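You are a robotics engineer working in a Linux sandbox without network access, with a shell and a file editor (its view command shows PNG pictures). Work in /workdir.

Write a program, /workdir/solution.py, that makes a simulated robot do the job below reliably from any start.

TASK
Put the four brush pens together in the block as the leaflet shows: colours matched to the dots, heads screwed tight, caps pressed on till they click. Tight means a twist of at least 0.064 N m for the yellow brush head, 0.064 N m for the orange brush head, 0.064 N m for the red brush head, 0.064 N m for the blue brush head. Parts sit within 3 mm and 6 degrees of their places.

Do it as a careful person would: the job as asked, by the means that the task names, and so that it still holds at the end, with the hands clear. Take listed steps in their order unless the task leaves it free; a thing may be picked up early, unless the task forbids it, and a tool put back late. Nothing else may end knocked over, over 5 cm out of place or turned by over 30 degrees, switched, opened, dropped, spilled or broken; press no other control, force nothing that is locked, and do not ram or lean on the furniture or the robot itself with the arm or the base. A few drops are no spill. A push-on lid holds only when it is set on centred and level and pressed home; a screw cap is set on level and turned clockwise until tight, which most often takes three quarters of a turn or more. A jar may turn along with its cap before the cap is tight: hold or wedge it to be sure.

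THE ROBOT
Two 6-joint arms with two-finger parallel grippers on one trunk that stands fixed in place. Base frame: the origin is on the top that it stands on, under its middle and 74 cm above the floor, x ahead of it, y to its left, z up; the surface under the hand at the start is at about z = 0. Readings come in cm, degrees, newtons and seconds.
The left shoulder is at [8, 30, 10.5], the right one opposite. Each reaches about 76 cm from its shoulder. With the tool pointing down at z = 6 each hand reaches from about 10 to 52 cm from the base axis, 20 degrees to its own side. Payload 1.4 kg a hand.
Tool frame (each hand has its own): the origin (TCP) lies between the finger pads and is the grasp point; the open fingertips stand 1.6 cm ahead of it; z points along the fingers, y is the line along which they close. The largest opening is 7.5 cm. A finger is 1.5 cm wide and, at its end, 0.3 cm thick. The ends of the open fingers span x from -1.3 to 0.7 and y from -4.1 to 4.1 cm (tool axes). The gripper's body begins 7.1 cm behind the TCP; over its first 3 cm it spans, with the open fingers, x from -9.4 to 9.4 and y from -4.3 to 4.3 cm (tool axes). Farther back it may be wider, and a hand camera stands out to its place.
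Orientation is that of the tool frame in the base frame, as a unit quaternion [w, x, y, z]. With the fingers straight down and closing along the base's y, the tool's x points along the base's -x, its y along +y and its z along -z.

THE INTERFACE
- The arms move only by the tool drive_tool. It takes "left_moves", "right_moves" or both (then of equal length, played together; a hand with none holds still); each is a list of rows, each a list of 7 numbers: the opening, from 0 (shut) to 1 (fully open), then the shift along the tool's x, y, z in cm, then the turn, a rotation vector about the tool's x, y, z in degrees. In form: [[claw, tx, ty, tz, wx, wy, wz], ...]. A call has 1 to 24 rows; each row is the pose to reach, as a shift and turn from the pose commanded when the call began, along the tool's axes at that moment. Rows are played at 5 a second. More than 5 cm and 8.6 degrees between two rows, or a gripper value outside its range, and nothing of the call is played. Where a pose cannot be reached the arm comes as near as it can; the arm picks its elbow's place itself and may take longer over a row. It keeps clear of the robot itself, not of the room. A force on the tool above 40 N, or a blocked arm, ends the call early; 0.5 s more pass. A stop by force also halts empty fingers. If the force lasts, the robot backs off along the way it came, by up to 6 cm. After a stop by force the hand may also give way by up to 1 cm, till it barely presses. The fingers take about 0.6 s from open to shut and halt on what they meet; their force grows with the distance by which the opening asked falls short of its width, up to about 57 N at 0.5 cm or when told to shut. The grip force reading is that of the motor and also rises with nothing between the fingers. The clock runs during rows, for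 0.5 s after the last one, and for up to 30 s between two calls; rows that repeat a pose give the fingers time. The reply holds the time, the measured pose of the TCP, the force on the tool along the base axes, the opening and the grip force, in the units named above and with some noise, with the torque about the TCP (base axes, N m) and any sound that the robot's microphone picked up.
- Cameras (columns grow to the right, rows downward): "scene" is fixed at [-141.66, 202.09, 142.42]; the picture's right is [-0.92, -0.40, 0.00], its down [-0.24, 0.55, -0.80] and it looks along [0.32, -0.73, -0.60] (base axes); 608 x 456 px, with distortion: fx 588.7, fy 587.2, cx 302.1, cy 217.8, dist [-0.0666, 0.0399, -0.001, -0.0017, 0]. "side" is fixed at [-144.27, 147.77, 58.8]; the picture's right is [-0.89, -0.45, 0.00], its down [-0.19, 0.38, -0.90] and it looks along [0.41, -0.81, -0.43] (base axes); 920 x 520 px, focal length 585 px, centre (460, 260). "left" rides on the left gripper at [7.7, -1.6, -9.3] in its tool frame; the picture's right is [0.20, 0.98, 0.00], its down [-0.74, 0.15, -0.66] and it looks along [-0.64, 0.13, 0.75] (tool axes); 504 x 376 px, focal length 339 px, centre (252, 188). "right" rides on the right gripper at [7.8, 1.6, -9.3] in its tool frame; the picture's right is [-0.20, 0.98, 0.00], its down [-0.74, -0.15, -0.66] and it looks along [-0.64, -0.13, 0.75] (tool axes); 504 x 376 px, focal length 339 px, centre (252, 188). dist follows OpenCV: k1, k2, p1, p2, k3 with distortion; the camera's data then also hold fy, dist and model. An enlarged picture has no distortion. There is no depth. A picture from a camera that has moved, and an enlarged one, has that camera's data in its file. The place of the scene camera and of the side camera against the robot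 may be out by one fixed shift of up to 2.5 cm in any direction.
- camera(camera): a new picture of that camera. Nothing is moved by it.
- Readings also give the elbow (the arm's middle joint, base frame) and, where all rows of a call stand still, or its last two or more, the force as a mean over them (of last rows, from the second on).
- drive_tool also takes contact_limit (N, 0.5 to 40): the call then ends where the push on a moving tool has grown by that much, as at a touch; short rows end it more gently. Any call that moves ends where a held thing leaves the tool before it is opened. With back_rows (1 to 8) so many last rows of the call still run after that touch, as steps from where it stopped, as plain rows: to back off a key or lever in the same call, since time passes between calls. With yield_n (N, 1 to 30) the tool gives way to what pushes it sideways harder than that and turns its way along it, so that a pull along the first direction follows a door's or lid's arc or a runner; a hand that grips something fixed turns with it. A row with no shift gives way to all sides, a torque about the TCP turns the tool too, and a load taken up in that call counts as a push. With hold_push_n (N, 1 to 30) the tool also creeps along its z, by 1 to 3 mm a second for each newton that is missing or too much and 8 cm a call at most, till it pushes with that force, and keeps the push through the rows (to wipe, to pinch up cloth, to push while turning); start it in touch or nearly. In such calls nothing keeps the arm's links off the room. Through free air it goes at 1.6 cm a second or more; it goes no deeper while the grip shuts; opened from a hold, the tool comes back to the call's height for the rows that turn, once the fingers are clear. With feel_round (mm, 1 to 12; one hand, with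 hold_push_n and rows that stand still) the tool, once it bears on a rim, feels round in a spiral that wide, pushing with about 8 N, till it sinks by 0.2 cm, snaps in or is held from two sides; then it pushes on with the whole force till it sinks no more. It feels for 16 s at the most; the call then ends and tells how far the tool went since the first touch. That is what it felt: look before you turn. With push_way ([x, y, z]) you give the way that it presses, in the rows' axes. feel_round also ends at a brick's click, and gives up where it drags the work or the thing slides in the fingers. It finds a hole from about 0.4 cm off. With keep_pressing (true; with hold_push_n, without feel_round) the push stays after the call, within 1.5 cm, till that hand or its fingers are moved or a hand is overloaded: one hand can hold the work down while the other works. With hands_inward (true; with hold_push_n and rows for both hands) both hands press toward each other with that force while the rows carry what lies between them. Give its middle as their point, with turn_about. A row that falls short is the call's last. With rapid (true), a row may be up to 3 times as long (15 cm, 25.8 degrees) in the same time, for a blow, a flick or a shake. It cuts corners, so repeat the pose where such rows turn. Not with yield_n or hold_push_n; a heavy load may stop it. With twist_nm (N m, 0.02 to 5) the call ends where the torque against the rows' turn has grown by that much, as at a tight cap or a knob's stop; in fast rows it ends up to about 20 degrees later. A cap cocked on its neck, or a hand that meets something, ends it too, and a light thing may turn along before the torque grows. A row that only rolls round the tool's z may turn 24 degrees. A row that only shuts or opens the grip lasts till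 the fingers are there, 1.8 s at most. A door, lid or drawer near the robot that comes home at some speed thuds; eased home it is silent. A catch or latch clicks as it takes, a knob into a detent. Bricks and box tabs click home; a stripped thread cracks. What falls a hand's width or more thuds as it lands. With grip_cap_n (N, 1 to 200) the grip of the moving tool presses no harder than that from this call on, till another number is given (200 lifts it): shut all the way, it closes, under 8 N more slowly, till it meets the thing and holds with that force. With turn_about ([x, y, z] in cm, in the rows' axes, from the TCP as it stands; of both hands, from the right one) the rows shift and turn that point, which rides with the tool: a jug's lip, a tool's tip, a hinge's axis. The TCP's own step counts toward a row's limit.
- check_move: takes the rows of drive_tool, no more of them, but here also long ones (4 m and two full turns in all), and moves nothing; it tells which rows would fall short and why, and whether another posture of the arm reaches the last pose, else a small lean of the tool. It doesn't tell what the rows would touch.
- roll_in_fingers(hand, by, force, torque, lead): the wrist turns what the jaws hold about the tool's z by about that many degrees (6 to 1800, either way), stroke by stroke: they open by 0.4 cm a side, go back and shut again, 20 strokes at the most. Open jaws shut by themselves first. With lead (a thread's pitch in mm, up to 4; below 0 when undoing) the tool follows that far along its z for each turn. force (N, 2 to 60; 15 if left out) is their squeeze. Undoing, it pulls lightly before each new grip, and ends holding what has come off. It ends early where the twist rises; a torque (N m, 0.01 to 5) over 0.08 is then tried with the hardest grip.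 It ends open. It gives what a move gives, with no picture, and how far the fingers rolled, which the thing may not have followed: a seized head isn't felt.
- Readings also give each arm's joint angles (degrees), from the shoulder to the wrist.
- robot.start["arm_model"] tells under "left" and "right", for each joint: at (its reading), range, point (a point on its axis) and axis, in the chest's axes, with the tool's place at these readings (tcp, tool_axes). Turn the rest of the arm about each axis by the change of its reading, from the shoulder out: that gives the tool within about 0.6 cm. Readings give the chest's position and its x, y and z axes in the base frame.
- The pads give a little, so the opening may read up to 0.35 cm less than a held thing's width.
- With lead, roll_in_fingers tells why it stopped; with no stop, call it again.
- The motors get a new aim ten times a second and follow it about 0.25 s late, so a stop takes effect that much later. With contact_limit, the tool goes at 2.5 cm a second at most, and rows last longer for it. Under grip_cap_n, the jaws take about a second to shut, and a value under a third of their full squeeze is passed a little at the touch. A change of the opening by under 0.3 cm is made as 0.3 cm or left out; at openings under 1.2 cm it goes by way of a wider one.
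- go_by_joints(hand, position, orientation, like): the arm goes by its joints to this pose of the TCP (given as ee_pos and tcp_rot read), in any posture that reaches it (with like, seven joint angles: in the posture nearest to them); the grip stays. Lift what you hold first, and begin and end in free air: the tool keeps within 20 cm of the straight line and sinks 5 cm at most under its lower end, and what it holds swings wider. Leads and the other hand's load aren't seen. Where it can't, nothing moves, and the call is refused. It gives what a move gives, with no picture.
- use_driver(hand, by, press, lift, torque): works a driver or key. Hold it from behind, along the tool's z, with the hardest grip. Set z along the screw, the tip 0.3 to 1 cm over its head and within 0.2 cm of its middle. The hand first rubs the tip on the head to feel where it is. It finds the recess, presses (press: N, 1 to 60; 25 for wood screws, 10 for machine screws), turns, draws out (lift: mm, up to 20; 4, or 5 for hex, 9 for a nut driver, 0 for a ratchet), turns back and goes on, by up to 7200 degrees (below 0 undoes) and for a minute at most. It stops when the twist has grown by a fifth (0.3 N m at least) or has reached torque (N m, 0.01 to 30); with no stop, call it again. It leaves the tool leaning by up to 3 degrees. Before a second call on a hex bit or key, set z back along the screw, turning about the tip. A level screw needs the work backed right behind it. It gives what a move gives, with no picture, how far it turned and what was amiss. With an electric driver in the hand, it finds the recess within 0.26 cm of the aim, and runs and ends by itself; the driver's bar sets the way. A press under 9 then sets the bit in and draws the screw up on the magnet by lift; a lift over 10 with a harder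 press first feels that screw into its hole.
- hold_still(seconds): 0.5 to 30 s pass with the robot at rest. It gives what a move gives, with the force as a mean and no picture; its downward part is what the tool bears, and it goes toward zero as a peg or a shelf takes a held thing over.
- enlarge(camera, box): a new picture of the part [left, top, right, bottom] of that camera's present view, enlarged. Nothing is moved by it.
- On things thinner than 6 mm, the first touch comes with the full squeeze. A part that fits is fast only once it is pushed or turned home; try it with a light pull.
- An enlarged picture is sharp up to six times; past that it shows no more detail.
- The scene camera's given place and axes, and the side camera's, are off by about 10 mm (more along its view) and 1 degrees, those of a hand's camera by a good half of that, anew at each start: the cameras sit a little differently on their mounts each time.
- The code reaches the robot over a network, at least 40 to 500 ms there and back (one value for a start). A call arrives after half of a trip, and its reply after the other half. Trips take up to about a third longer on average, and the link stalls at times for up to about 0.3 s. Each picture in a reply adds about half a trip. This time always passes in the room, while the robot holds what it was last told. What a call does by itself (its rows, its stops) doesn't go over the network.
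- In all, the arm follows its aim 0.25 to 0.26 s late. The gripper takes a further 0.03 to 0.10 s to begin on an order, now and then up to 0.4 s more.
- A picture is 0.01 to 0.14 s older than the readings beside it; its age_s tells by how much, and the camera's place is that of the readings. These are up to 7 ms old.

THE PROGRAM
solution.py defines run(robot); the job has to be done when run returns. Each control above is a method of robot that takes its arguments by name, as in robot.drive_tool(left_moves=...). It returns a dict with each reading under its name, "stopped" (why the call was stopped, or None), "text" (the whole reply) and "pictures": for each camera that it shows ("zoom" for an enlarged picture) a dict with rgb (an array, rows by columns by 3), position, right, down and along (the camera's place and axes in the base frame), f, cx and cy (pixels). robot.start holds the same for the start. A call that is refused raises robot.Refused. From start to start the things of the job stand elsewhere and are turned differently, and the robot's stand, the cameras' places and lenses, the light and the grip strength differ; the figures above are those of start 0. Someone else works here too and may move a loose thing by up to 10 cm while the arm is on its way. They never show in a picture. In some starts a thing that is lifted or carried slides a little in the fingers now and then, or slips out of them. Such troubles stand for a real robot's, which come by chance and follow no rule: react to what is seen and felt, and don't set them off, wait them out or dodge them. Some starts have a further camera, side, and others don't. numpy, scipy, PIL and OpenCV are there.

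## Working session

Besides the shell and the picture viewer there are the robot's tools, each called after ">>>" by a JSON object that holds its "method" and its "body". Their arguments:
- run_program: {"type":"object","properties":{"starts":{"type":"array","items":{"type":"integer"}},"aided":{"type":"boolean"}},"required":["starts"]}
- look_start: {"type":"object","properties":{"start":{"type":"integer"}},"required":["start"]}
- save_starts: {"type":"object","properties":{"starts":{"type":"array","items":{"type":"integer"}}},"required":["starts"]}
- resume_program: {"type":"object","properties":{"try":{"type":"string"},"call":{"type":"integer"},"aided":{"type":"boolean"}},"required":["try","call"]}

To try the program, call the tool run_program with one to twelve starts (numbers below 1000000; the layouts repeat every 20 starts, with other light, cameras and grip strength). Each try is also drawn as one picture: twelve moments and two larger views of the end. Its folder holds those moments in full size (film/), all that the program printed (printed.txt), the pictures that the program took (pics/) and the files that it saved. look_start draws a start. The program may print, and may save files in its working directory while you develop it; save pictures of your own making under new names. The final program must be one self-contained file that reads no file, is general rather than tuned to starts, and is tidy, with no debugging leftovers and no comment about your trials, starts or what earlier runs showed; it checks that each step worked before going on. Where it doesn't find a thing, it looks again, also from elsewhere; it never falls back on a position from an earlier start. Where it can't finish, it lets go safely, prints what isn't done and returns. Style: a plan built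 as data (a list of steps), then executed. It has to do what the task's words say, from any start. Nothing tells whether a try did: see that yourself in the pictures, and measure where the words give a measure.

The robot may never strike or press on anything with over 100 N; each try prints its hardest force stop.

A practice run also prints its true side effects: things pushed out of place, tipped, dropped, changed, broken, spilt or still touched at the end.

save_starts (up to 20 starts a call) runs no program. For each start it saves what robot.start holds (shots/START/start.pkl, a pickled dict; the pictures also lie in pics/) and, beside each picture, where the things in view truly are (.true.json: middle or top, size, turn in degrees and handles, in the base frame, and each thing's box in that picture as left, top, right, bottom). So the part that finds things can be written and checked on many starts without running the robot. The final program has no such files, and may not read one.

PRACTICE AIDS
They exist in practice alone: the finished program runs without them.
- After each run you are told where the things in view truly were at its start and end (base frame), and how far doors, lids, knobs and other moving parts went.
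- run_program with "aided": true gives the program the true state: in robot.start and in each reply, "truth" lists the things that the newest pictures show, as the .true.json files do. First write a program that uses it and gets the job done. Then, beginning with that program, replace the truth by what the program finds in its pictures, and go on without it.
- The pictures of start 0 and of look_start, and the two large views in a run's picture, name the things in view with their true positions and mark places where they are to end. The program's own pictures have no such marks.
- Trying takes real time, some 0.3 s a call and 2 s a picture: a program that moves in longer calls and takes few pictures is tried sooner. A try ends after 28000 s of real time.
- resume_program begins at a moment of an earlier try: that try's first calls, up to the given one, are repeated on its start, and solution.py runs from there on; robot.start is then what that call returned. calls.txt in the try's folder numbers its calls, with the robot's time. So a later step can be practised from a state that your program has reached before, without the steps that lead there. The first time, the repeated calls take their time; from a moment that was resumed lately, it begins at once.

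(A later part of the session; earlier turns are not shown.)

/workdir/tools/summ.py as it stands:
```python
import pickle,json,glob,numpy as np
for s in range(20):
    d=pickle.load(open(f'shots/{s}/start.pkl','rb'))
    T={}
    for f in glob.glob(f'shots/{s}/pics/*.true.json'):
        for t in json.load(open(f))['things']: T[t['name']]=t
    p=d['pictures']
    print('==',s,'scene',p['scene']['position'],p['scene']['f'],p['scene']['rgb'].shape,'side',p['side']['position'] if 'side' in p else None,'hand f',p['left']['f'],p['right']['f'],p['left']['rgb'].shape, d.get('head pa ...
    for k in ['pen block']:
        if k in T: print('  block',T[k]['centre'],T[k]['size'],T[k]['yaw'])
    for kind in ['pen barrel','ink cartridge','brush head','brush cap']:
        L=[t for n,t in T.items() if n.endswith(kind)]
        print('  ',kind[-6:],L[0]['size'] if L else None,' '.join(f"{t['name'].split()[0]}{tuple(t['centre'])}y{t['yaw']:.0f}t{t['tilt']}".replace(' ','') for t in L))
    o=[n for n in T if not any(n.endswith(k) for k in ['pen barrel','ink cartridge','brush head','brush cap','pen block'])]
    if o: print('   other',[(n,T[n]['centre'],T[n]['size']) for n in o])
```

View /workdir/view/scenes.png

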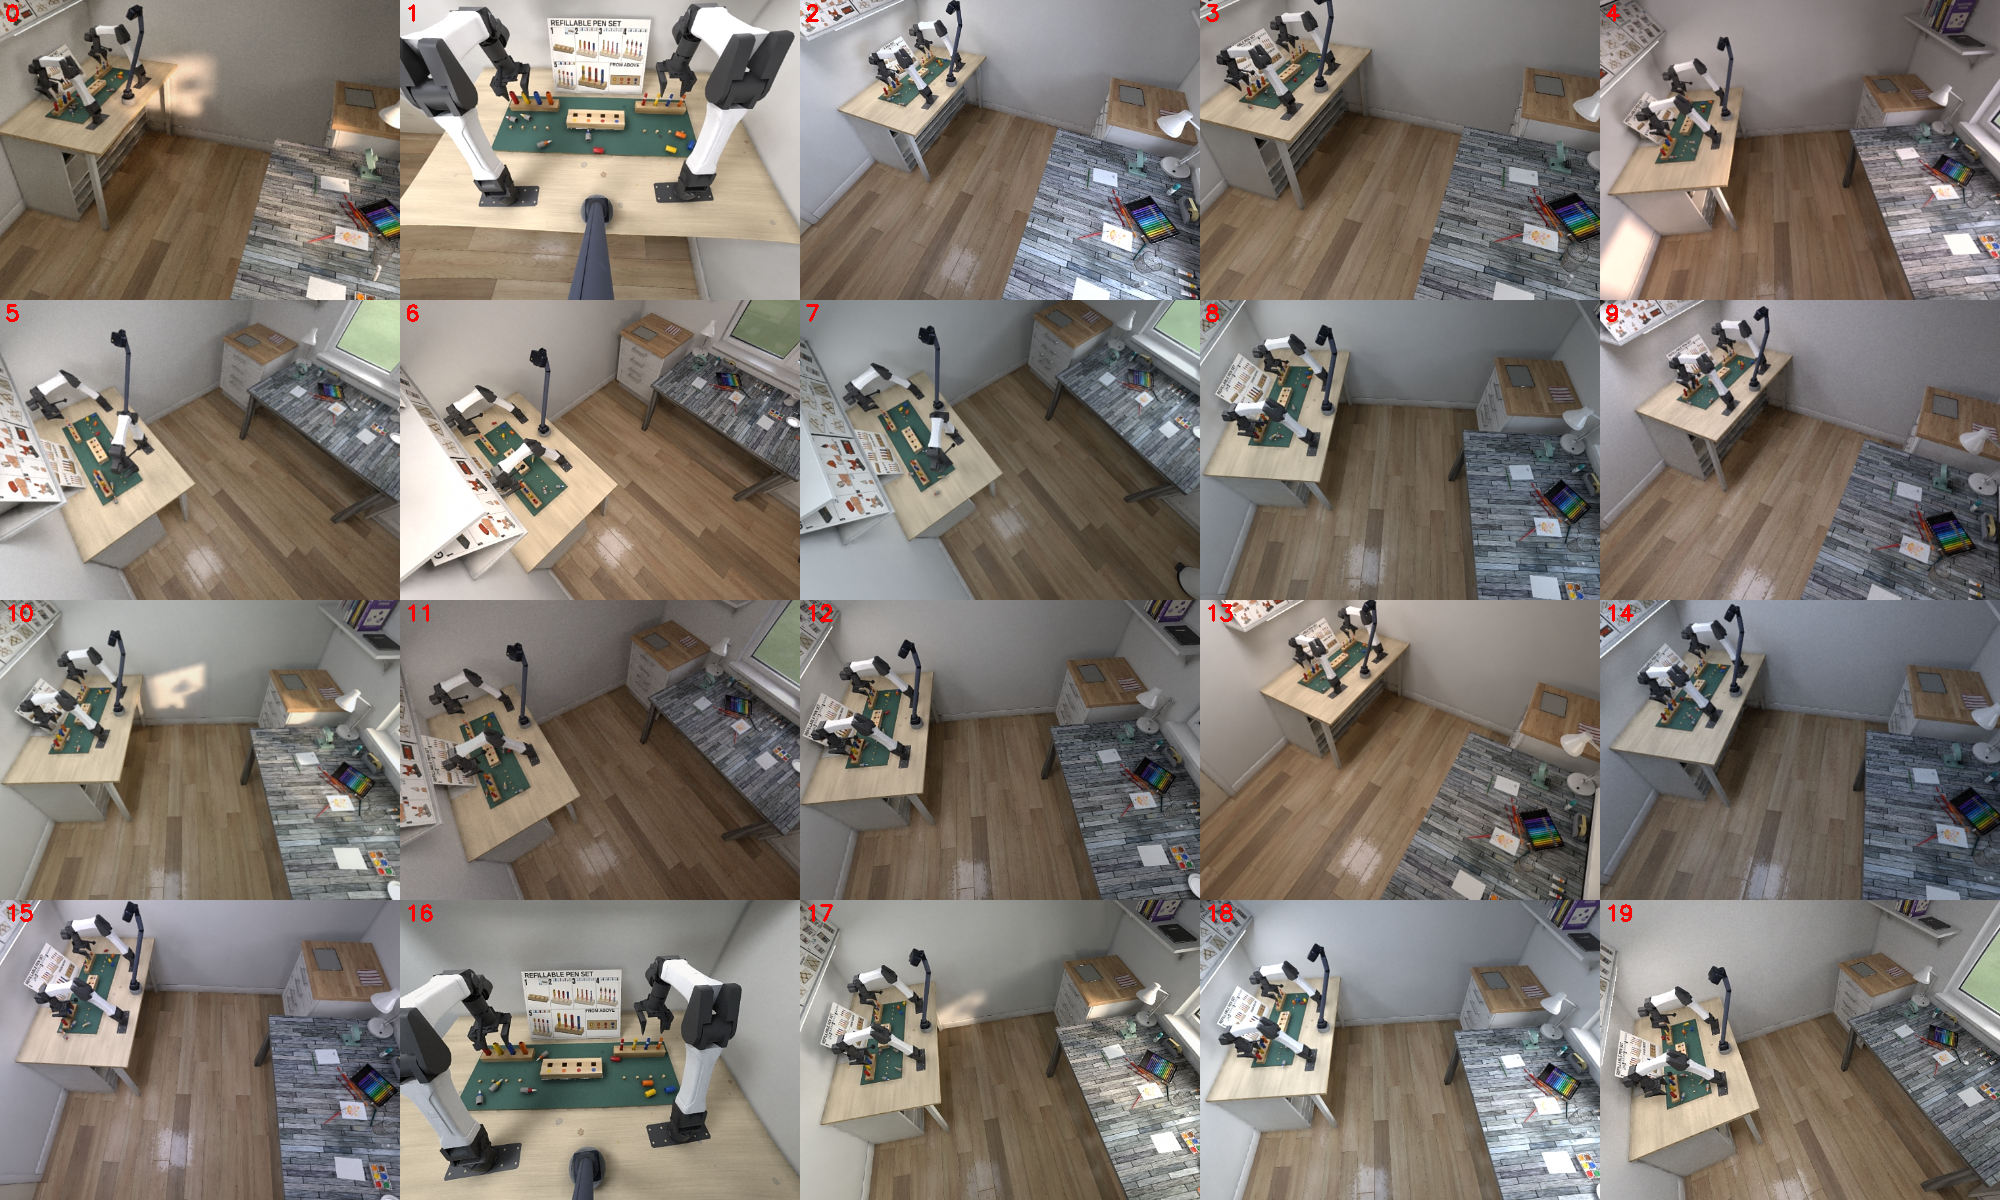

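```bash
cd /workdir && cat > solution.py <<'E'
def run(robot):
    for box in ([220,25,385,150],[225,38,305,98],[300,38,380,98],[225,88,305,148],[300,88,380,148],[245,150,350,230],[150,130,260,235],[355,130,460,240]):
        r=robot.enlarge(camera='scene',box=box)
        print({k:(v if k!='pictures' else {c:{a:(b.shape if a=='rgb' else b) for a,b in p.items()} for c,p in v.items()}) for k,v in r.items()})
    print([a for a in dir(robot) if not a.startswith('_')])
E
```

```text
(no output)
```

>>> {"method": "run_program", "body": {"starts": [1], "aided": true}}

```text
start 1: the program ran to its end; ended at 1 s after 8 calls; force stops 0; side effects: none; picture: runs/003_start1/film.png
truly, at the start (base frame, cm): yellow pen barrel middle [46.1, 29.6, 5.6], turned -94.0 degrees; yellow ink cartridge middle [42.5, -25.9, 5.9], turned -94.0 degrees; orange pen barrel middle [45.4, 19.2, 5.6], turned -94.0 degrees; orange ink cartridge middle [41.8, -36.3, 5.9], turned -94.0 degrees; red pen barrel middle [46.4, 34.8, 5.6], turned -94.0 degrees; red ink cartridge middle [42.8, -20.7, 5.9], turned -94.0 degrees; blue pen barrel middle [45.7, 24.4, 5.6], turned -94.0 degrees; blue ink cartridge middle [42.1, -31.1, 5.9], turned -94.0 degrees; yellow brush head middle [39.8, 30.4, 1.9], turned 151.0 degrees; yellow brush cap middle [21.9, -28.7, 1.9], turned 156.0 degrees; orange brush head middle [25.9, 19.9, 1.9], turned 24.0 degrees; orange brush cap middle [28.4, -34.2, 1.9], turned 153.0 degrees; red brush head middle [38.8, 36.5, 1.9], turned 157.0 degrees; red brush cap middle [22.2, -0.9, 1.9], turned -9.0 degrees; blue brush head middle [29.7, 3.0, 1.9], turned 93.0 degrees; blue brush cap middle [23.4, -37.1, 1.9], turned -123.0 degrees
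truly, at the end (base frame, cm): yellow pen barrel middle [46.1, 29.6, 5.6], turned -94.0 degrees; yellow ink cartridge middle [42.5, -25.9, 5.9], turned -94.0 degrees; orange pen barrel middle [45.4, 19.2, 5.6], turned -94.0 degrees; orange ink cartridge middle [41.8, -36.3, 5.9], turned -94.0 degrees; red pen barrel middle [46.4, 34.8, 5.6], turned -94.0 degrees; red ink cartridge middle [42.8, -20.7, 5.9], turned -94.0 degrees; blue pen barrel middle [45.7, 24.4, 5.6], turned -94.0 degrees; blue ink cartridge middle [42.1, -31.1, 5.9], turned -94.0 degrees; yellow brush head middle [39.8, 30.4, 1.9], turned 151.0 degrees; yellow brush cap middle [21.9, -28.7, 1.9], turned 156.0 degrees; orange brush head middle [25.9, 19.9, 1.9], turned 24.0 degrees; orange brush cap middle [28.4, -34.2, 1.9], turned 153.0 degrees; red brush head middle [38.8, 36.5, 1.9], turned 157.0 degrees; red brush cap middle [22.2, -0.9, 1.9], turned -9.0 degrees; blue brush head middle [29.7, 3.0, 1.9], turned 93.0 degrees; blue brush cap middle [23.4, -37.1, 1.9], turned -123.0 degrees
own': '', 'truth': [{'name': 'yellow pen barrel', 'centre': [46.1, 29.6, 5.6], 'size': [1.8, 1.8, 8.6], 'yaw': -94.0, 'tilt': 0, 'foot_top_z': [1.3, 9.9]}, {'name': 'yellow ink cartridge', 'centre': [42.5, -25.9, 5.9], 'size': [1.2, 1.2, 9.2], 'yaw': -94.0, 'tilt': 0, 'foot_top_z': [1.3, 10.5]}, {'name': 'orange pen barrel', 'centre': [45.4, 19.2, 5.6], 'size': [1.8, 1.8, 8.6], 'yaw': -94.0, 'tilt': 0, 'foot_top_z': [1.3, 9.9]}, {'name': 'orange ink cartridge', 'centre': [41.8, -36.3, 5.9], 'size': [1.2, 1.2, 9.2], 'yaw': -94.0, 'tilt': 0, 'foot_top_z': [1.3, 10.5]}, {'name': 'red pen barrel', 'centre': [46.4, 34.8, 5.6], 'size': [1.8, 1.8, 8.6], 'yaw': -94.0, 'tilt': 0, 'foot_top_z': [1.3, 9.9]}, {'name': 'red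 ink cartridge', 'centre': [42.8, -20.7, 5.9], 'size': [1.2, 1.2, 9.2], 'yaw': -94.0, 'tilt': 0, 'foot_top_z': [1.3, 10.5]}, {'name': 'blue pen barrel', 'centre': [45.7, 24.4, 5.6], 'size': [1.8, 1.8, 8.6], 'yaw': -94.0, 'tilt': 0, 'foot_top_z': [1.3, 9.9]}, {'name': 'blue ink cartridge', 'centre': [42.1, -31.1, 5.9], 'size': [1.2, 1.2, 9.2], 'yaw': -94.0, 'tilt': 0, 'foot_top_z': [1.3, 10.5]}, {'name': 'yellow brush head', 'centre': [39.8, 30.4, 1.9], 'size': [2.2, 2.1, 5.8], 'yaw': 151.0, 'tilt': 90, 'foot_top_z': [0.9, 3.0]}, {'name': 'yellow brush cap', 'centre': [21.9, -28.7, 1.9], 'size': [2.0, 1.9, 3.7], 'yaw': 156.0, 'tilt': 90, 'foot_top_z': [0.9, 2.8]}, {'name': 'orange brush head', 'centre': [25.9, 19.9, 1.9], 'size': [2.2, 2.1, 5.8], 'yaw': 24.0, 'tilt': 90, 'foot_top_z': [0.9, 3.0]}, {'name': 'orange brush cap', 'centre': [28.4, -34.2, 1.9], 'size': [2.0, 1.9, 3.7], 'yaw': 153.0, 'tilt': 90, 'foot_top_z': [0.9, 2.8]}, {'name': 'red brush head', 'centre': [38.8, 36.5, 1.9], 'size': [2.2, 2.1, 5.8], 'yaw': 157.0, 'tilt': 90, 'foot_top_z': [0.9, 3.0]}, {'name': 'red brush cap', 'centre': [22.2, -0.9, 1.9], 'size': [2.0, 1.9, 3.7], 'yaw': -9.0, 'tilt': 90, 'foot_top_z': [0.9, 2.8]}, {'name': 'blue brush head', 'centre': [29.7, 3.0, 1.9], 'size': [2.2, 2.1, 5.8], 'yaw': 93.0, 'tilt': 90, 'foot_top_z': [0.9, 3.0]}, {'name': 'blue brush cap', 'centre': [23.4, -37.1, 1.9], 'size': [2.0, 1.9, 3.7], 'yaw': -123.0, 'tilt': 90, 'foot_top_z': [0.9, 2.8]}], 'pictures': {'zoom': {'position': array([-7.27, -0.09, 59.44]), 'right': array([-0.0101, -0.9999,  0.    ]), 'down': array([-0.8626,  0.0087, -0.5058]), 'along': array([ 0.5057, -0.0051, -0.8627]), 'f': 1050.6, 'cx': -129.1, 'cy': 362.3, 'age_s': 0.021, 'rgb': (454, 608, 3)}}}
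['Refused', 'start']
```

```bash
cd /workdir && ls -R runs/003_start1 && cat runs/003_start1/calls.txt && head -c 1500 runs/003_start1/printed.txt; cat > tools/mont.py <<'E'
import sys,cv2,numpy as np
def mont(files,out,cols,w):
    ims=[]
    for f in files:
        im=cv2.imread(f) if isinstance(f,str) else f
        s=w/im.shape[1]; im=cv2.resize(im,None,fx=s,fy=s,interpolation=cv2.INTER_AREA if s<1 else cv2.INTER_CUBIC)
        if isinstance(f,str): cv2.putText(im,'/'.join(f.split('/')[-1:]),(3,14),0,0.45,(255,0,255),1)
        ims.append(im)
    rows=[]
    for i in range(0,len(ims),cols):
        r=ims[i:i+cols]; h=max(x.shape[0] for x in r)
        row=np.zeros((h,cols*w,3),np.uint8)
        for j,x in enumerate(r): row[:x.shape[0],j*w:j*w+min(w,x.shape[1])]=x[:,:w]
        rows.append(row)
    cv2.imwrite(out,np.vstack(rows))
if __name__=='__main__':
    mont(sys.argv[4:],sys.argv[1],int(sys.argv[2]),int(sys.argv[3]))
E
python3 tools/mont.py view/a.png 3 608 runs/003_start1/pics/*zoom*.png
```

```text
runs/003_start1:
calls.txt
film
film.png
pics
printed.txt
solution.py

runs/003_start1/film:
00_0s.png
01_0s.png
02_0s.png
03_0s.png
04_0s.png
05_0s.png
06_1s.png
07_1s.png
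08_1s.png
09_1s.png
10_1s.png
11_1s.png

runs/003_start1/pics:
000_left.json
000_left.png
000_right.json
000_right.png
000_scene.json
000_scene.png
000_side.json
000_side.png
001_zoom.json
001_zoom.png
002_zoom.json
002_zoom.png
003_zoom.json
003_zoom.png
004_zoom.json
004_zoom.png
005_zoom.json
005_zoom.png
006_zoom.json
006_zoom.png
007_zoom.json
007_zoom.png
008_zoom.json
008_zoom.png
1 0.1 s enlarge
2 0.1 s enlarge
3 0.3 s enlarge
4 0.3 s enlarge
5 0.4 s enlarge
6 0.5 s enlarge
7 0.6 s enlarge
8 0.7 s enlarge
{'stopped': None, 'text': '3.49 times; it has an f, cx and cy of its own', '3.49 times; it has an f, cx and cy of its own': '', 'truth': [{'name': 'yellow pen barrel', 'centre': [46.1, 29.6, 5.6], 'size': [1.8, 1.8, 8.6], 'yaw': -94.0, 'tilt': 0, 'foot_top_z': [1.3, 9.9]}, {'name': 'yellow ink cartridge', 'centre': [42.5, -25.9, 5.9], 'size': [1.2, 1.2, 9.2], 'yaw': -94.0, 'tilt': 0, 'foot_top_z': [1.3, 10.5]}, {'name': 'orange pen barrel', 'centre': [45.4, 19.2, 5.6], 'size': [1.8, 1.8, 8.6], 'yaw': -94.0, 'tilt': 0, 'foot_top_z': [1.3, 9.9]}, {'name': 'orange ink cartridge', 'centre': [41.8, -36.3, 5.9], 'size': [1.2, 1.2, 9.2], 'yaw': -94.0, 'tilt': 0, 'foot_top_z': [1.3, 10.5]}, {'name': 'red pen barrel', 'centre': [46.4, 34.8, 5.6], 'size': [1.8, 1.8, 8.6], 'yaw': -94.0, 'tilt': 0, 'foot_top_z': [1.3, 9.9]}, {'name': 'red ink cartridge', 'centre': [42.8, -20.7, 5.9], 'size': [1.2, 1.2, 9.2], 'yaw': -94.0, 'tilt': 0, 'foot_top_z': [1.3, 10.5]}, {'name': 'blue pen barrel', 'centre': [45.7, 24.4, 5.6], 'size': [1.8, 1.8, 8.6], 'yaw': -94.0, 'tilt': 0, 'foot_top_z': [1.3, 9.9]}, {'name': 'blue ink cartridge', 'centre': [42.1, -31.1, 5.9], 'size': [1.2, 1.2, 9.2], 'yaw': -94.0, 'tilt': 0, 'foot_top_z': [1.3, 10.5]}, {'name': 'yellow brush head', 'centre': [39.8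, 30.4, 1.9], 'size': [2.2, 2.1, 5.8], 'yaw': 151.0, 'tilt': 90, 'foot_top_z': [0.9, 3.0]}, {'name': 'yellow brush cap', 'centre': [21.9, -28.7, 1.9], 'size': [2.0, 1.9, 3.7], 'yaw': 156.0, 'tilt': 90, 'foot_top_z': [0.
```

View /workdir/view/a.png

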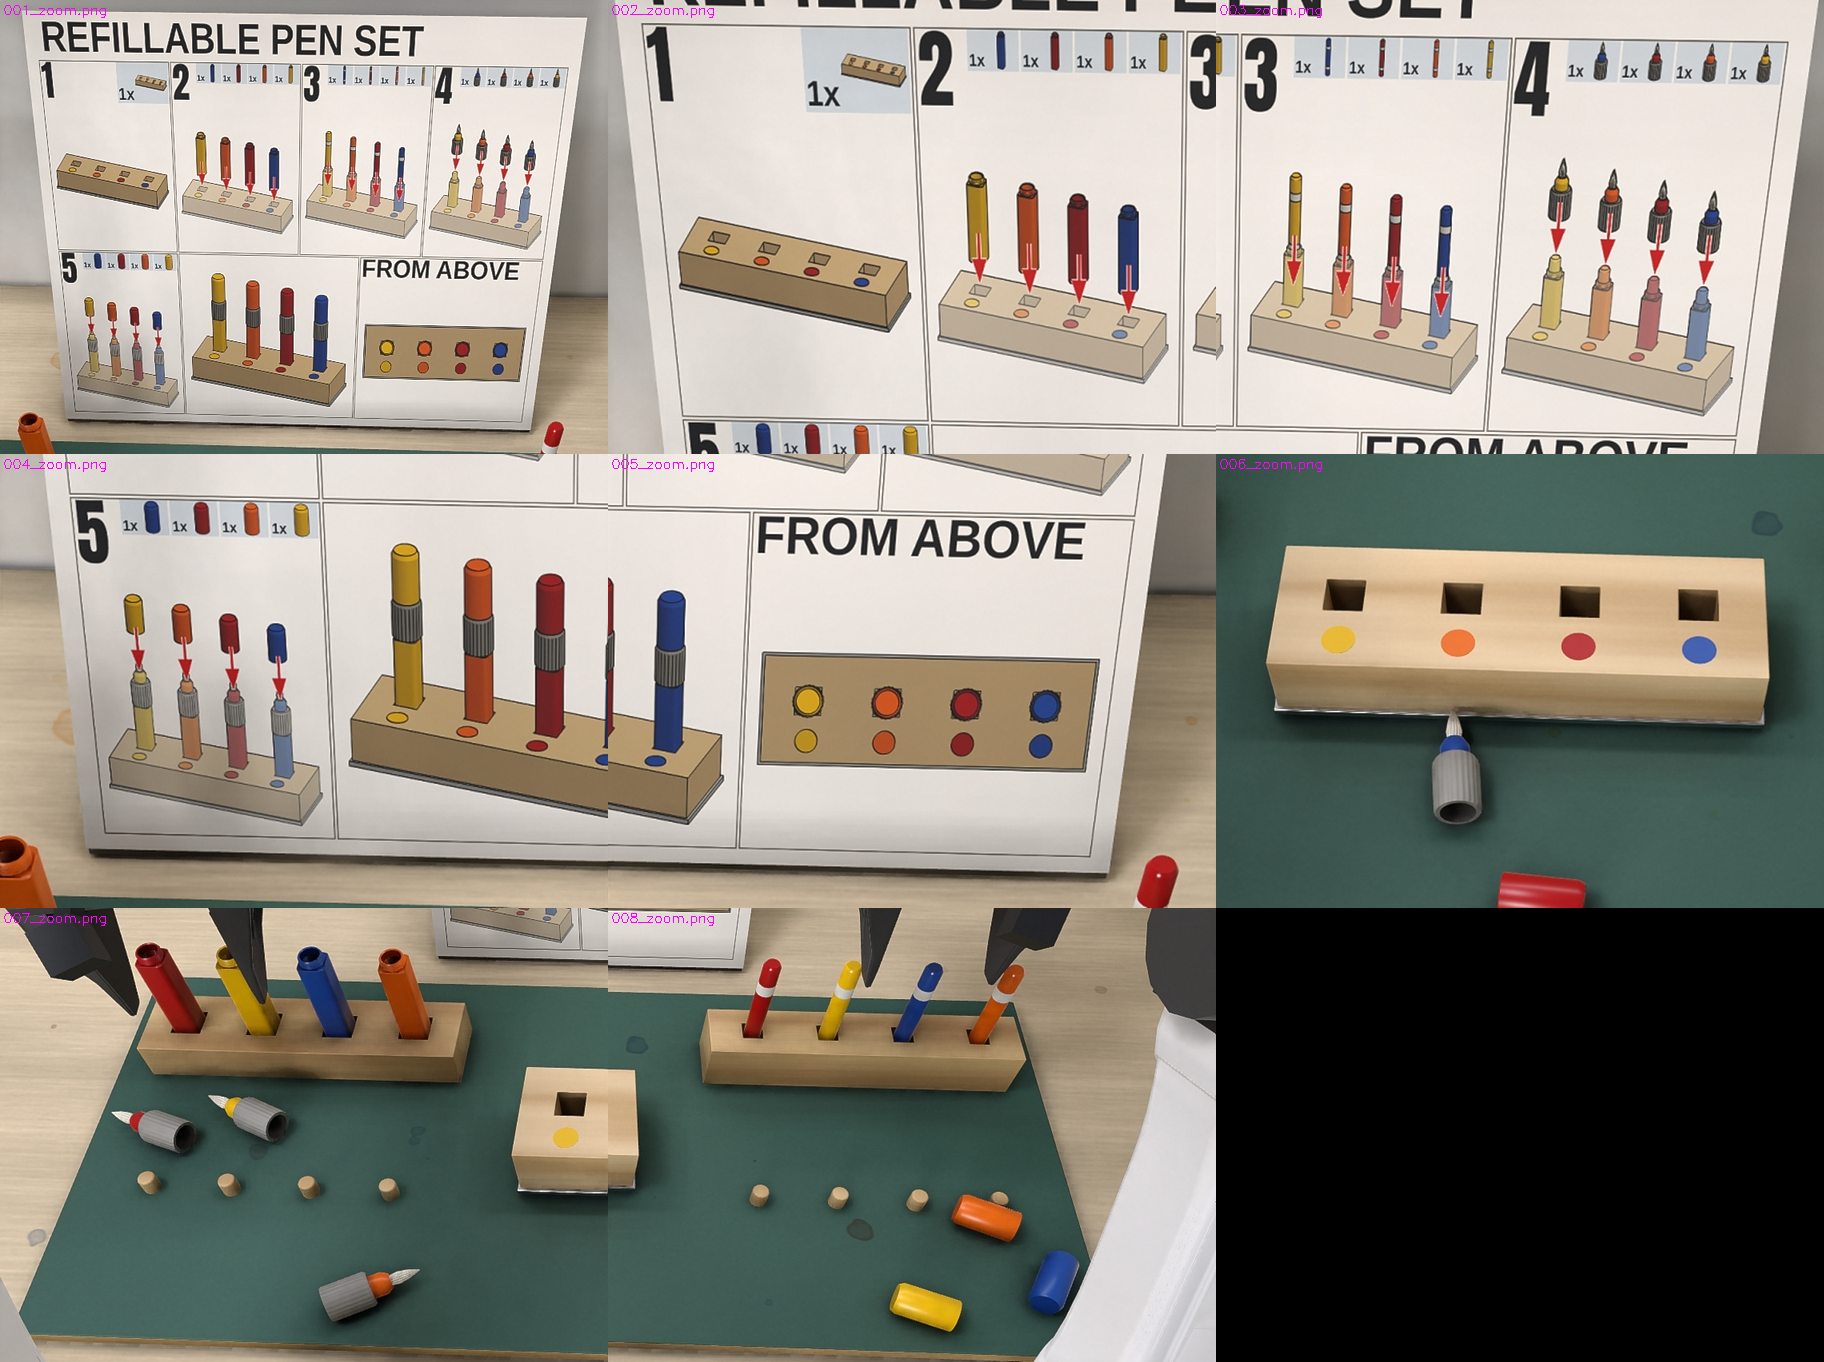

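>>> {"method": "save_starts", "body": {"starts": [20,21,25,27,41,1001]}}

```text
shots/20: start.pkl, pics/000_scene.true.json, pics/000_right.true.json, pics/000_left.true.json, pics/000_side.true.json
shots/21: start.pkl, pics/000_scene.true.json, pics/000_right.true.json, pics/000_left.true.json, pics/000_side.true.json
shots/25: start.pkl, pics/000_scene.true.json, pics/000_right.true.json, pics/000_left.true.json, pics/000_side.true.json
shots/27: start.pkl, pics/000_scene.true.json, pics/000_right.true.json, pics/000_left.true.json, pics/000_side.true.json
shots/41: start.pkl, pics/000_scene.true.json, pics/000_right.true.json, pics/000_left.true.json, pics/000_side.true.json
shots/1001: start.pkl, pics/000_scene.true.json, pics/000_right.true.json, pics/000_left.true.json, pics/000_side.true.json
```

```bash
cd /workdir && sed -i 's/for s in range(20):/import sys\nfor s in map(int,sys.argv[1:]):/' tools/summ.py && python3 tools/summ.py 20 21 25 27 41 1001 | grep -v -e barrel -e tridge
python3 - <<'E'
import pickle,numpy as np,cv2
ims=[]
for s in list(range(12)):
    d=pickle.load(open(f'/workdir/shots/{s}/start.pkl','rb'))
    for h in ('left','right'):
        im=cv2.resize(d['pictures'][h]['rgb'],(302,226),interpolation=cv2.INTER_AREA)[:,:,::-1].copy()
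        cv2.putText(im,str(s),(5,20),0,0.7,(0,0,255),2)
        ims.append(im)
cv2.imwrite('/workdir/view/a.png',np.vstack([np.hstack(ims[i*6:i*6+6]) for i in range(4)]))
E
```

```text
== 20 scene [-42.22 139.   128.93] 335.4 (456, 608, 3) side [-96.29 171.93  54.95] hand f 339.3 339.3 (376, 504, 3) None [39.98, 29.61, 13.04] [39.94, -29.7, 13.05] [0.0, 0.0, 10.49]
  block [31.5, -2.8, 2.9] [23.6, 7.6, 4.0] -85.0
   h head [2.2, 2.1, 5.8] yellow(31.6,19.6,1.9)y-14t90 orange(31.0,24.0,1.9)y86t90 red(20.4,-7.2,1.9)y129t90 blue(27.6,29.2,1.9)y-126t90
   sh cap [2.0, 1.9, 3.7] orange(25.1,-28.7,1.9)y86t90 red(37.7,7.7,1.9)y-34t90
   other [('pen board', [31.5, -2.8, 2.2], [82.0, 30.0, 4.3])]
== 21 scene [-6.67 -0.58 60.  ] 291.6 (456, 608, 3) side [ 13.13 177.62  69.84] hand f 339.3 339.3 (376, 504, 3) [-3.5, 56.0] [39.89, 29.63, 13.03] [39.93, -29.67, 13.07] [0.01, -0.0, 10.49]
   h head [2.2, 2.1, 5.8] yellow(39.8,30.4,1.9)y151t90 orange(25.9,19.9,1.9)y24t90 red(38.8,36.5,1.9)y157t90 blue(29.7,3.0,1.9)y93t90
   sh cap [2.0, 1.9, 3.7] yellow(21.9,-28.7,1.9)y156t90 orange(28.4,-34.2,1.9)y153t90 red(22.2,-0.9,1.9)y-9t90 blue(23.4,-37.1,1.9)y-123t90
== 25 scene [ 59.11  96.91 135.72] 309.5 (456, 608, 3) side [-13.22 199.2   70.92] hand f 339.3 339.3 (376, 504, 3) None [23.69, 49.4, 12.23] [39.9, -29.7, 13.07] [-0.01, 0.0, 10.51]
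   h head [2.2, 2.1, 5.8] yellow(42.0,45.1,1.9)y158t90 orange(45.2,53.9,1.2)y159t87 red(22.3,11.4,1.9)y169t90 blue(49.2,36.3,1.9)y165t90
   sh cap [2.0, 1.9, 3.7] yellow(25.5,-23.1,1.9)y164t90 orange(23.0,-14.0,1.9)y-44t90 red(26.8,-3.2,1.9)y-78t90 blue(19.6,-23.4,1.9)y-81t90
== 27 scene [-20.64 140.55 150.45] 338.0 (456, 608, 3) side [-29.   238.23  66.21] hand f 339.3 339.3 (376, 504, 3) None [21.94, 50.67, 11.59] [39.86, -29.71, 13.1] [0.02, -0.0, 10.49]
  block [34.2, 12.3, 2.9] [23.6, 7.6, 4.0] -94.0
   h head [2.2, 2.1, 5.8] yellow(34.3,52.7,1.9)y56t90 orange(44.6,60.0,1.0)y77t90 red(50.9,35.1,1.9)y55t90 blue(31.7,27.2,1.9)y49t90
   sh cap [2.0, 1.9, 3.7] yellow(26.2,-21.4,1.9)y-67t90 orange(23.7,-14.9,1.9)y-49t90
   other [('framing board', [38.5, 42.1, -19.0], [60.0, 20.0, 2.9])]
== 41 scene [-101.67  157.33  108.4 ] 346.7 (456, 608, 3) side [-34.03 222.8   76.44] hand f 339.3 339.3 (376, 504, 3) None [39.92, 29.64, 13.02] [39.96, -29.67, 13.07] [0.0, -0.01, 10.48]
  block [36.1, -0.2, 2.9] [23.6, 7.6, 4.0] -94.0
   h head [2.2, 2.1, 5.8] yellow(39.8,30.4,1.9)y151t90 orange(25.9,19.9,1.9)y24t90 red(38.8,36.5,1.9)y157t90 blue(29.7,3.0,1.9)y93t90
   sh cap [2.0, 1.9, 3.7] red(22.2,-0.9,1.9)y-9t90 blue(23.4,-37.1,1.9)y-123t90
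   other [('pen board', [36.1, -0.2, 2.2], [82.0, 30.0, 4.3])]
== 1001 scene [-75.94 127.49 148.81] 338.5 (456, 608, 3) side [-34.62 186.85  73.9 ] hand f 339.3 339.3 (376, 504, 3) None [39.91, 29.62, 13.02] [39.94, -29.67, 13.07] [-0.02, -0.0, 10.51]
  block [36.1, -0.2, 2.9] [23.6, 7.6, 4.0] -94.0
   h head [2.2, 2.1, 5.8] yellow(39.8,30.4,1.9)y151t90 orange(25.9,19.9,1.9)y24t90 red(38.8,36.5,1.9)y157t90 blue(29.7,3.0,1.9)y93t90
   sh cap [2.0, 1.9, 3.7] yellow(21.9,-28.7,1.9)y156t90 red(22.2,-0.9,1.9)y-9t90 blue(23.4,-37.1,1.9)y-123t90
```

View /workdir/view/a.png

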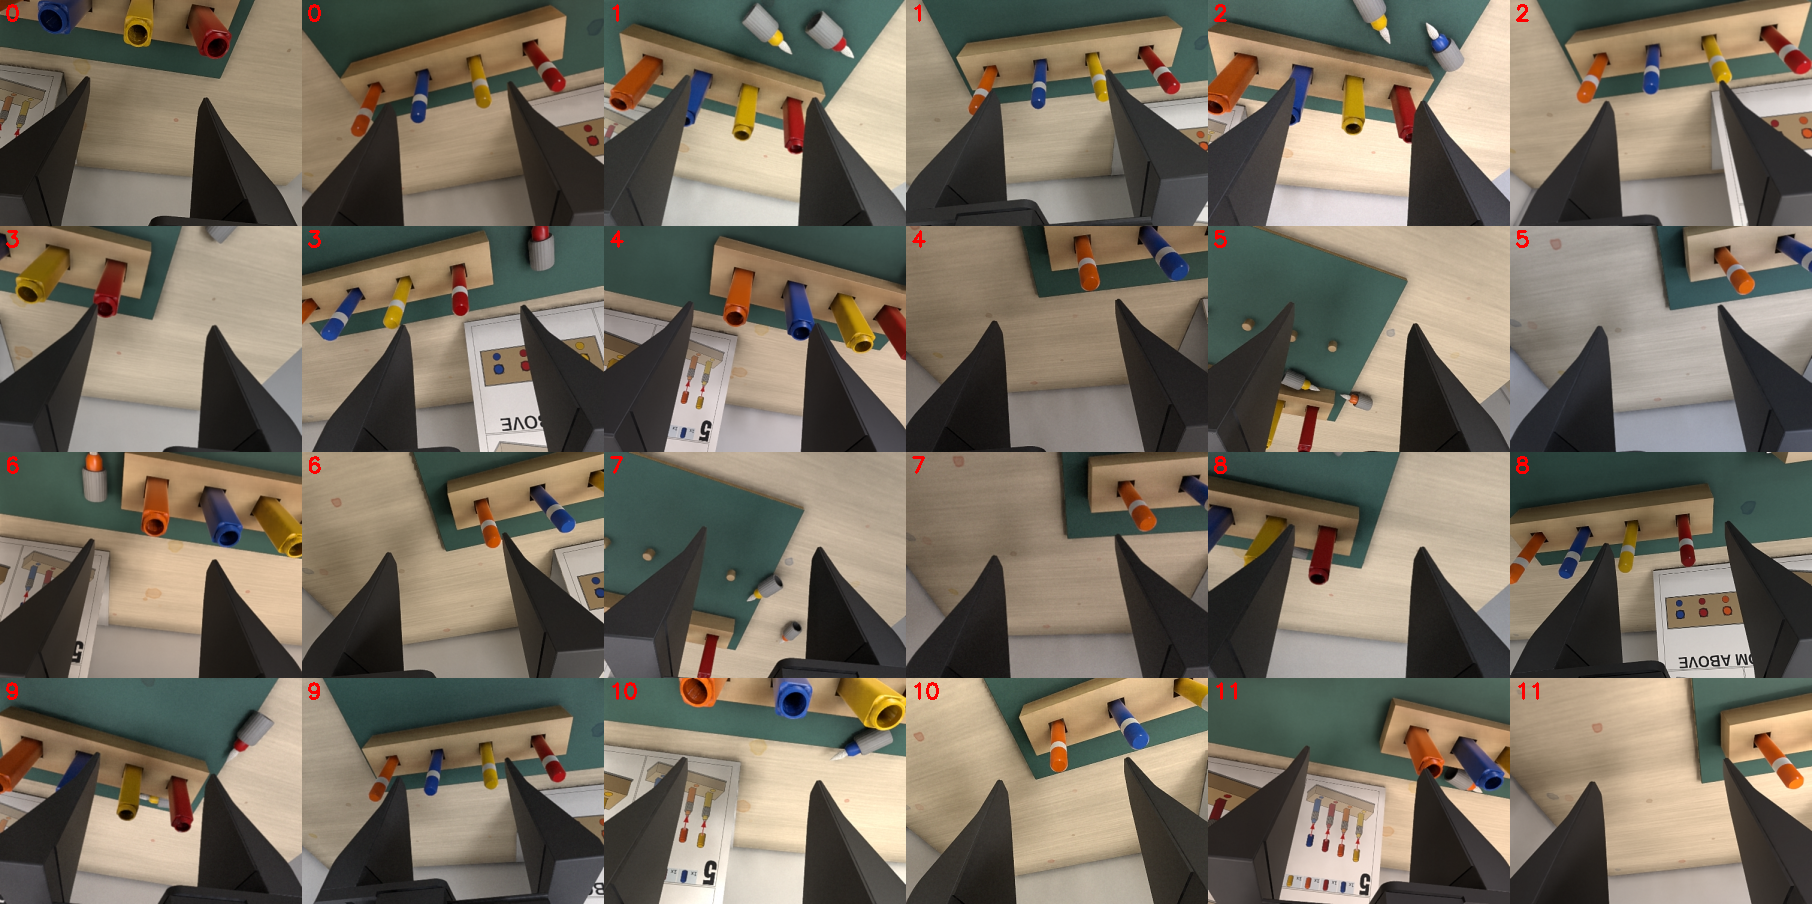

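```bash
cd /workdir && mkdir -p src exp && cat > src/a_kin.py <<'E'
import itertools

import cv2
import numpy as np
from scipy import ndimage, optimize
from scipy.spatial.transform import Rotation

# ---------------------------------------------------------------- geometry
# Lengths are in cm and angles in radians; a pose is a 4 x 4 matrix.

DEG = np.pi / 180
EX, EY, EZ = np.eye(3)


def unit(v):
    v = np.asarray(v, float)
    return v / np.maximum(np.linalg.norm(v, axis=-1, keepdims=True), 1e-12)


def rot(vector):
    return Rotation.from_rotvec(vector).as_matrix()


def rotvec(matrix):
    return Rotation.from_matrix(matrix).as_rotvec()


def pose(position=(0, 0, 0), axes=np.eye(3)):
    position, axes = np.asarray(position, float), np.asarray(axes, float)
    out = np.zeros(np.broadcast_shapes(position.shape[:-1], axes.shape[:-2]) + (4, 4))
    out[..., :3, :3], out[..., :3, 3], out[..., 3, 3] = axes, position, 1
    return out


def inv(frame):
    back = np.swapaxes(frame[..., :3, :3], -1, -2)
    return pose(-(back @ frame[..., :3, 3:])[..., 0], back)


def apply(frame, points):
    return np.asarray(points, float) @ frame[:3, :3].T + frame[:3, 3]


def shifted(frame, shift):
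    out = frame.copy()
    out[..., :3, 3] += shift
    return out


def nudge(six):
    """The small pose with shift six[:3] and rotation vector six[3:]."""
    return pose(six[:3], rot(six[3:]))


def as_six(frame):
    return np.concatenate([frame[:3, 3], rotvec(frame[:3, :3])])


def wrap(angle):
    return (angle + np.pi) % (2 * np.pi) - np.pi


def about(axis, angle):
    """Rotations about a coordinate axis (0, 1 or 2), for any array of angles."""
    angle = np.asarray(angle, float)
    out = np.zeros(angle.shape + (3, 3))
    i, j = (axis + 1) % 3, (axis + 2) % 3
    out[..., axis, axis] = 1
    out[..., i, i] = out[..., j, j] = np.cos(angle)
    out[..., j, i] = np.sin(angle)
    out[..., i, j] = -out[..., j, i]
    return out


# -------------------------------------------------------------- kinematics
# Joints: swing, shoulder, elbow, wrist pitch, wrist side swing, roll.

HANDS = ("left", "right")
SIDE = {"left": 1, "right": -1}
OTHER = {"left": "right", "right": "left"}
DOWN = np.diag([-1.0, 1.0, -1.0])
SHOULDER_OUT, UPPER_ARM, WRIST = 2.0, 26.4, 7.06
FOREARM, FOREARM_BEND = np.hypot(24.5, 6.0), np.arctan2(6.0, 24.5)
WRIST_TO_TCP = np.array([4.4, 0.0, 17.0])
LOW = np.array([-148, -88, 2, -88, -88, -118]) * DEG
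HIGH = np.array([148, 118, 175, 88, 88, 118]) * DEG


def arm_root(hand):
    return np.array([6.0, 30.0 * SIDE[hand], 10.5])


def joints_from_reading(hand, angles):
    a, s = np.asarray(angles) * DEG, SIDE[hand]
    return np.array([-s * a[0], a[1], a[3], a[4], s * (a[5] - np.pi / 2), s * a[6]])


def reading_from_joints(hand, q):
    s = SIDE[hand]
    return [float(a / DEG) for a in (-s * q[0], q[1], 0, q[2], q[3], s * q[4] + np.pi / 2, s * q[5])]


def links(hand, q):
    """Shoulder, elbow, both wrist centres and the tool's pose, for any array of joints."""
    q = np.asarray(q, float)
    out = np.stack([np.cos(q[..., 0]), np.sin(q[..., 0]), 0 * q[..., 0]], -1)

    def along(angle):
        return out * np.sin(angle)[..., None] + EZ * np.cos(angle)[..., None]

    pitch = q[..., 1] + q[..., 2] + q[..., 3]
    shoulder = arm_root(hand) + SHOULDER_OUT * out
    elbow = shoulder + UPPER_ARM * along(q[..., 1])
    wrist = elbow + FOREARM * along(q[..., 1] + q[..., 2] - FOREARM_BEND)
    knuckle = wrist + WRIST * along(pitch)
    axes = about(2, q[..., 0]) @ about(1, pitch - np.pi) @ about(0, q[..., 4]) @ about(2, q[..., 5]) @ DOWN
    return shoulder, elbow, wrist, knuckle, pose(knuckle + axes @ WRIST_TO_TCP, axes)


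def forward(hand, q):
    return links(hand, q)[-1]


def solve(hand, tool):
    """Joints for any array of tool poses, and the room (radians) that they leave to their limits."""
    axes = tool[..., :3, :3]
    knuckle = tool[..., :3, 3] - axes @ WRIST_TO_TCP - arm_root(hand)
    swing = np.arctan2(knuckle[..., 1], knuckle[..., 0])
    m = about(2, -swing) @ axes @ DOWN
    side = -np.arcsin(np.clip(m[..., 1, 2], -1, 1))
    pitch = np.arctan2(m[..., 0, 2], m[..., 2, 2]) + np.pi
    roll = np.arctan2(m[..., 1, 0], m[..., 1, 1])
    out = np.hypot(knuckle[..., 0], knuckle[..., 1]) - SHOULDER_OUT - WRIST * np.sin(pitch)
    up = knuckle[..., 2] - WRIST * np.cos(pitch)
    cosine = (out ** 2 + up ** 2 - UPPER_ARM ** 2 - FOREARM ** 2) / (2 * UPPER_ARM * FOREARM)
    bend = np.arccos(np.clip(cosine, -1, 1))
    shoulder = np.arctan2(out, up) - np.arctan2(FOREARM * np.sin(bend), UPPER_ARM + FOREARM * np.cos(bend))
    elbow = bend + FOREARM_BEND
    q = np.stack([swing, shoulder, elbow, pitch - shoulder - elbow, side, roll], -1)
    room = np.minimum(q - LOW, HIGH - q).min(-1)
    return q, np.minimum(room, (bend - 15 * DEG) / 2 - np.maximum(cosine - 1, 0))


def reading_pose(reply, hand):
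    w, x, y, z = reply[hand + "_tcp_rot"]
    return pose(reply[hand + "_ee_pos"], Rotation.from_quat([x, y, z, w]).as_matrix())


def quaternion(axes):
    x, y, z, w = Rotation.from_matrix(axes).as_quat()
    return [float(w), float(x), float(y), float(z)]
E
cat > exp/common.py <<'E'

import pickle
np.set_printoptions(precision=2,suppress=True,linewidth=200)
class Rec:
    def __init__(s,robot):
        s.r=robot; s.start=robot.start; s.Refused=robot.Refused; s.f=open('log.pkl','wb'); s.n=0; s._w('start',{},robot.start)
    def _w(s,name,k,r):
        r=dict(r); r['pictures']={c:{**{a:b for a,b in p.items() if a!='rgb'},'png':cv2.imencode('.png',np.ascontiguousarray(p['rgb']))[1] if c not in('scene','side') else None} for c,p in (r.get('pictures') or {}).items()}
        pickle.dump((name,k,r),s.f); s.f.flush()
    def __getattr__(s,name):
        def f(**k):
            r=getattr(s.r,name)(**k); s.n+=1; s._w(name,k,r); return r
        return f
def tool(p,yaw=0,tilt=0,roll=0):
    return pose(p,about(2,yaw*DEG)@about(1,-tilt*DEG)@about(2,roll*DEG)@DOWN)
def goj(robot,h,T):
    q,room=solve(h,T)
    if room<0: print('unreach',h,T[:3,3],q/DEG,room/DEG)
    return robot.go_by_joints(hand=h,position=[float(x) for x in T[:3,3]],orientation=quaternion(T[:3,:3]),like=reading_from_joints(h,q))
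def err(r,h,T):
    M=reading_pose(r,h)
    return np.r_[M[:3,3]-T[:3,3],rotvec(M[:3,:3]@T[:3,:3].T)/DEG]
E
cat > exp/e1.py <<'E'
def run(robot):
    import time,os
    print(os.getcwd())
    robot=Rec(robot)
    t0=time.time()
    r=robot.drive_tool(left_moves=[[1,0,0,-2,0,0,0]],right_moves=[[1,0,0,-2,0,0,0]])
    print(r['text'],list(r.keys()),list(r['pictures']),time.time()-t0)
    for h,s in SIDE.items():
        T=tool([30,s*30,16],0,10); r=goj(robot,h,T); print(err(r,h,T),r['t'],time.time()-t0)
    print(r['text'])
    T=tool([30,8,14],-40,30); r=goj(robot,'left',T); print(err(r,'left',T),r['t'],time.time()-t0)
    r=robot.camera(camera='left'); print(r['text'],time.time()-t0)
    for d in [[0,0,0]]+[[0,.1,0]]*6+[[0,-.1,0]]*10+[[0,0,.2]]*4+[[0,0,-.2]]*8:
        r=robot.drive_tool(left_moves=[[1,*d,0,0,0]]); T=T@pose(d); print(d,err(r,'left',T),(joints_from_reading('left',r['left_joint angles'])-solve('left',T)[0])/DEG,r['left_wrist_force'],r['t'],round(time.time()-t0,1))
    r=robot.check_move(left_moves=[[1,0,0,0,0,0,0],[1,0,0,60,0,0,0]]); print(r['text'])
E
cat src/a_kin.py exp/common.py exp/e1.py > solution.py; python3 -c "
from solution import *
import pickle
for s in (0,5,7):
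  d=pickle.load(open(f'shots/{s}/start.pkl','rb'))
  for h in HANDS:
    m=d['arm_model'][h]
    q=joints_from_reading(h,m['at']); T=forward(h,q); print(T[:3,3]-m['tcp']-[0,0,10.5], (solve(h,T)[0]-q)/DEG, abs(T[:3,:3].T-m['tool_axes']).max())
"
```

```text
[ 0.   -0.01 -0.03] [ 0.  0. -0. -0. -0. -0.] 6.75121469043416e-05
[-0.    0.01 -0.04] [ 0. -0.  0.  0.  0. -0.] 0.0002022061841419811
[-0.01 -0.   -0.03] [ 0.  0.  0. -0.  0.  0.] 0.00014625157926586446
[-0.    0.01 -0.04] [ 0.  0.  0.  0. -0. -0.] 9.539194290454547e-05
[-0.01  0.01 -0.03] [-0. -0.  0. -0. -0.  0.] 0.00011443566222895003
[-0.    0.   -0.03] [-0.  0. -0.  0.  0.  0.] 0.0002110871706158075
```

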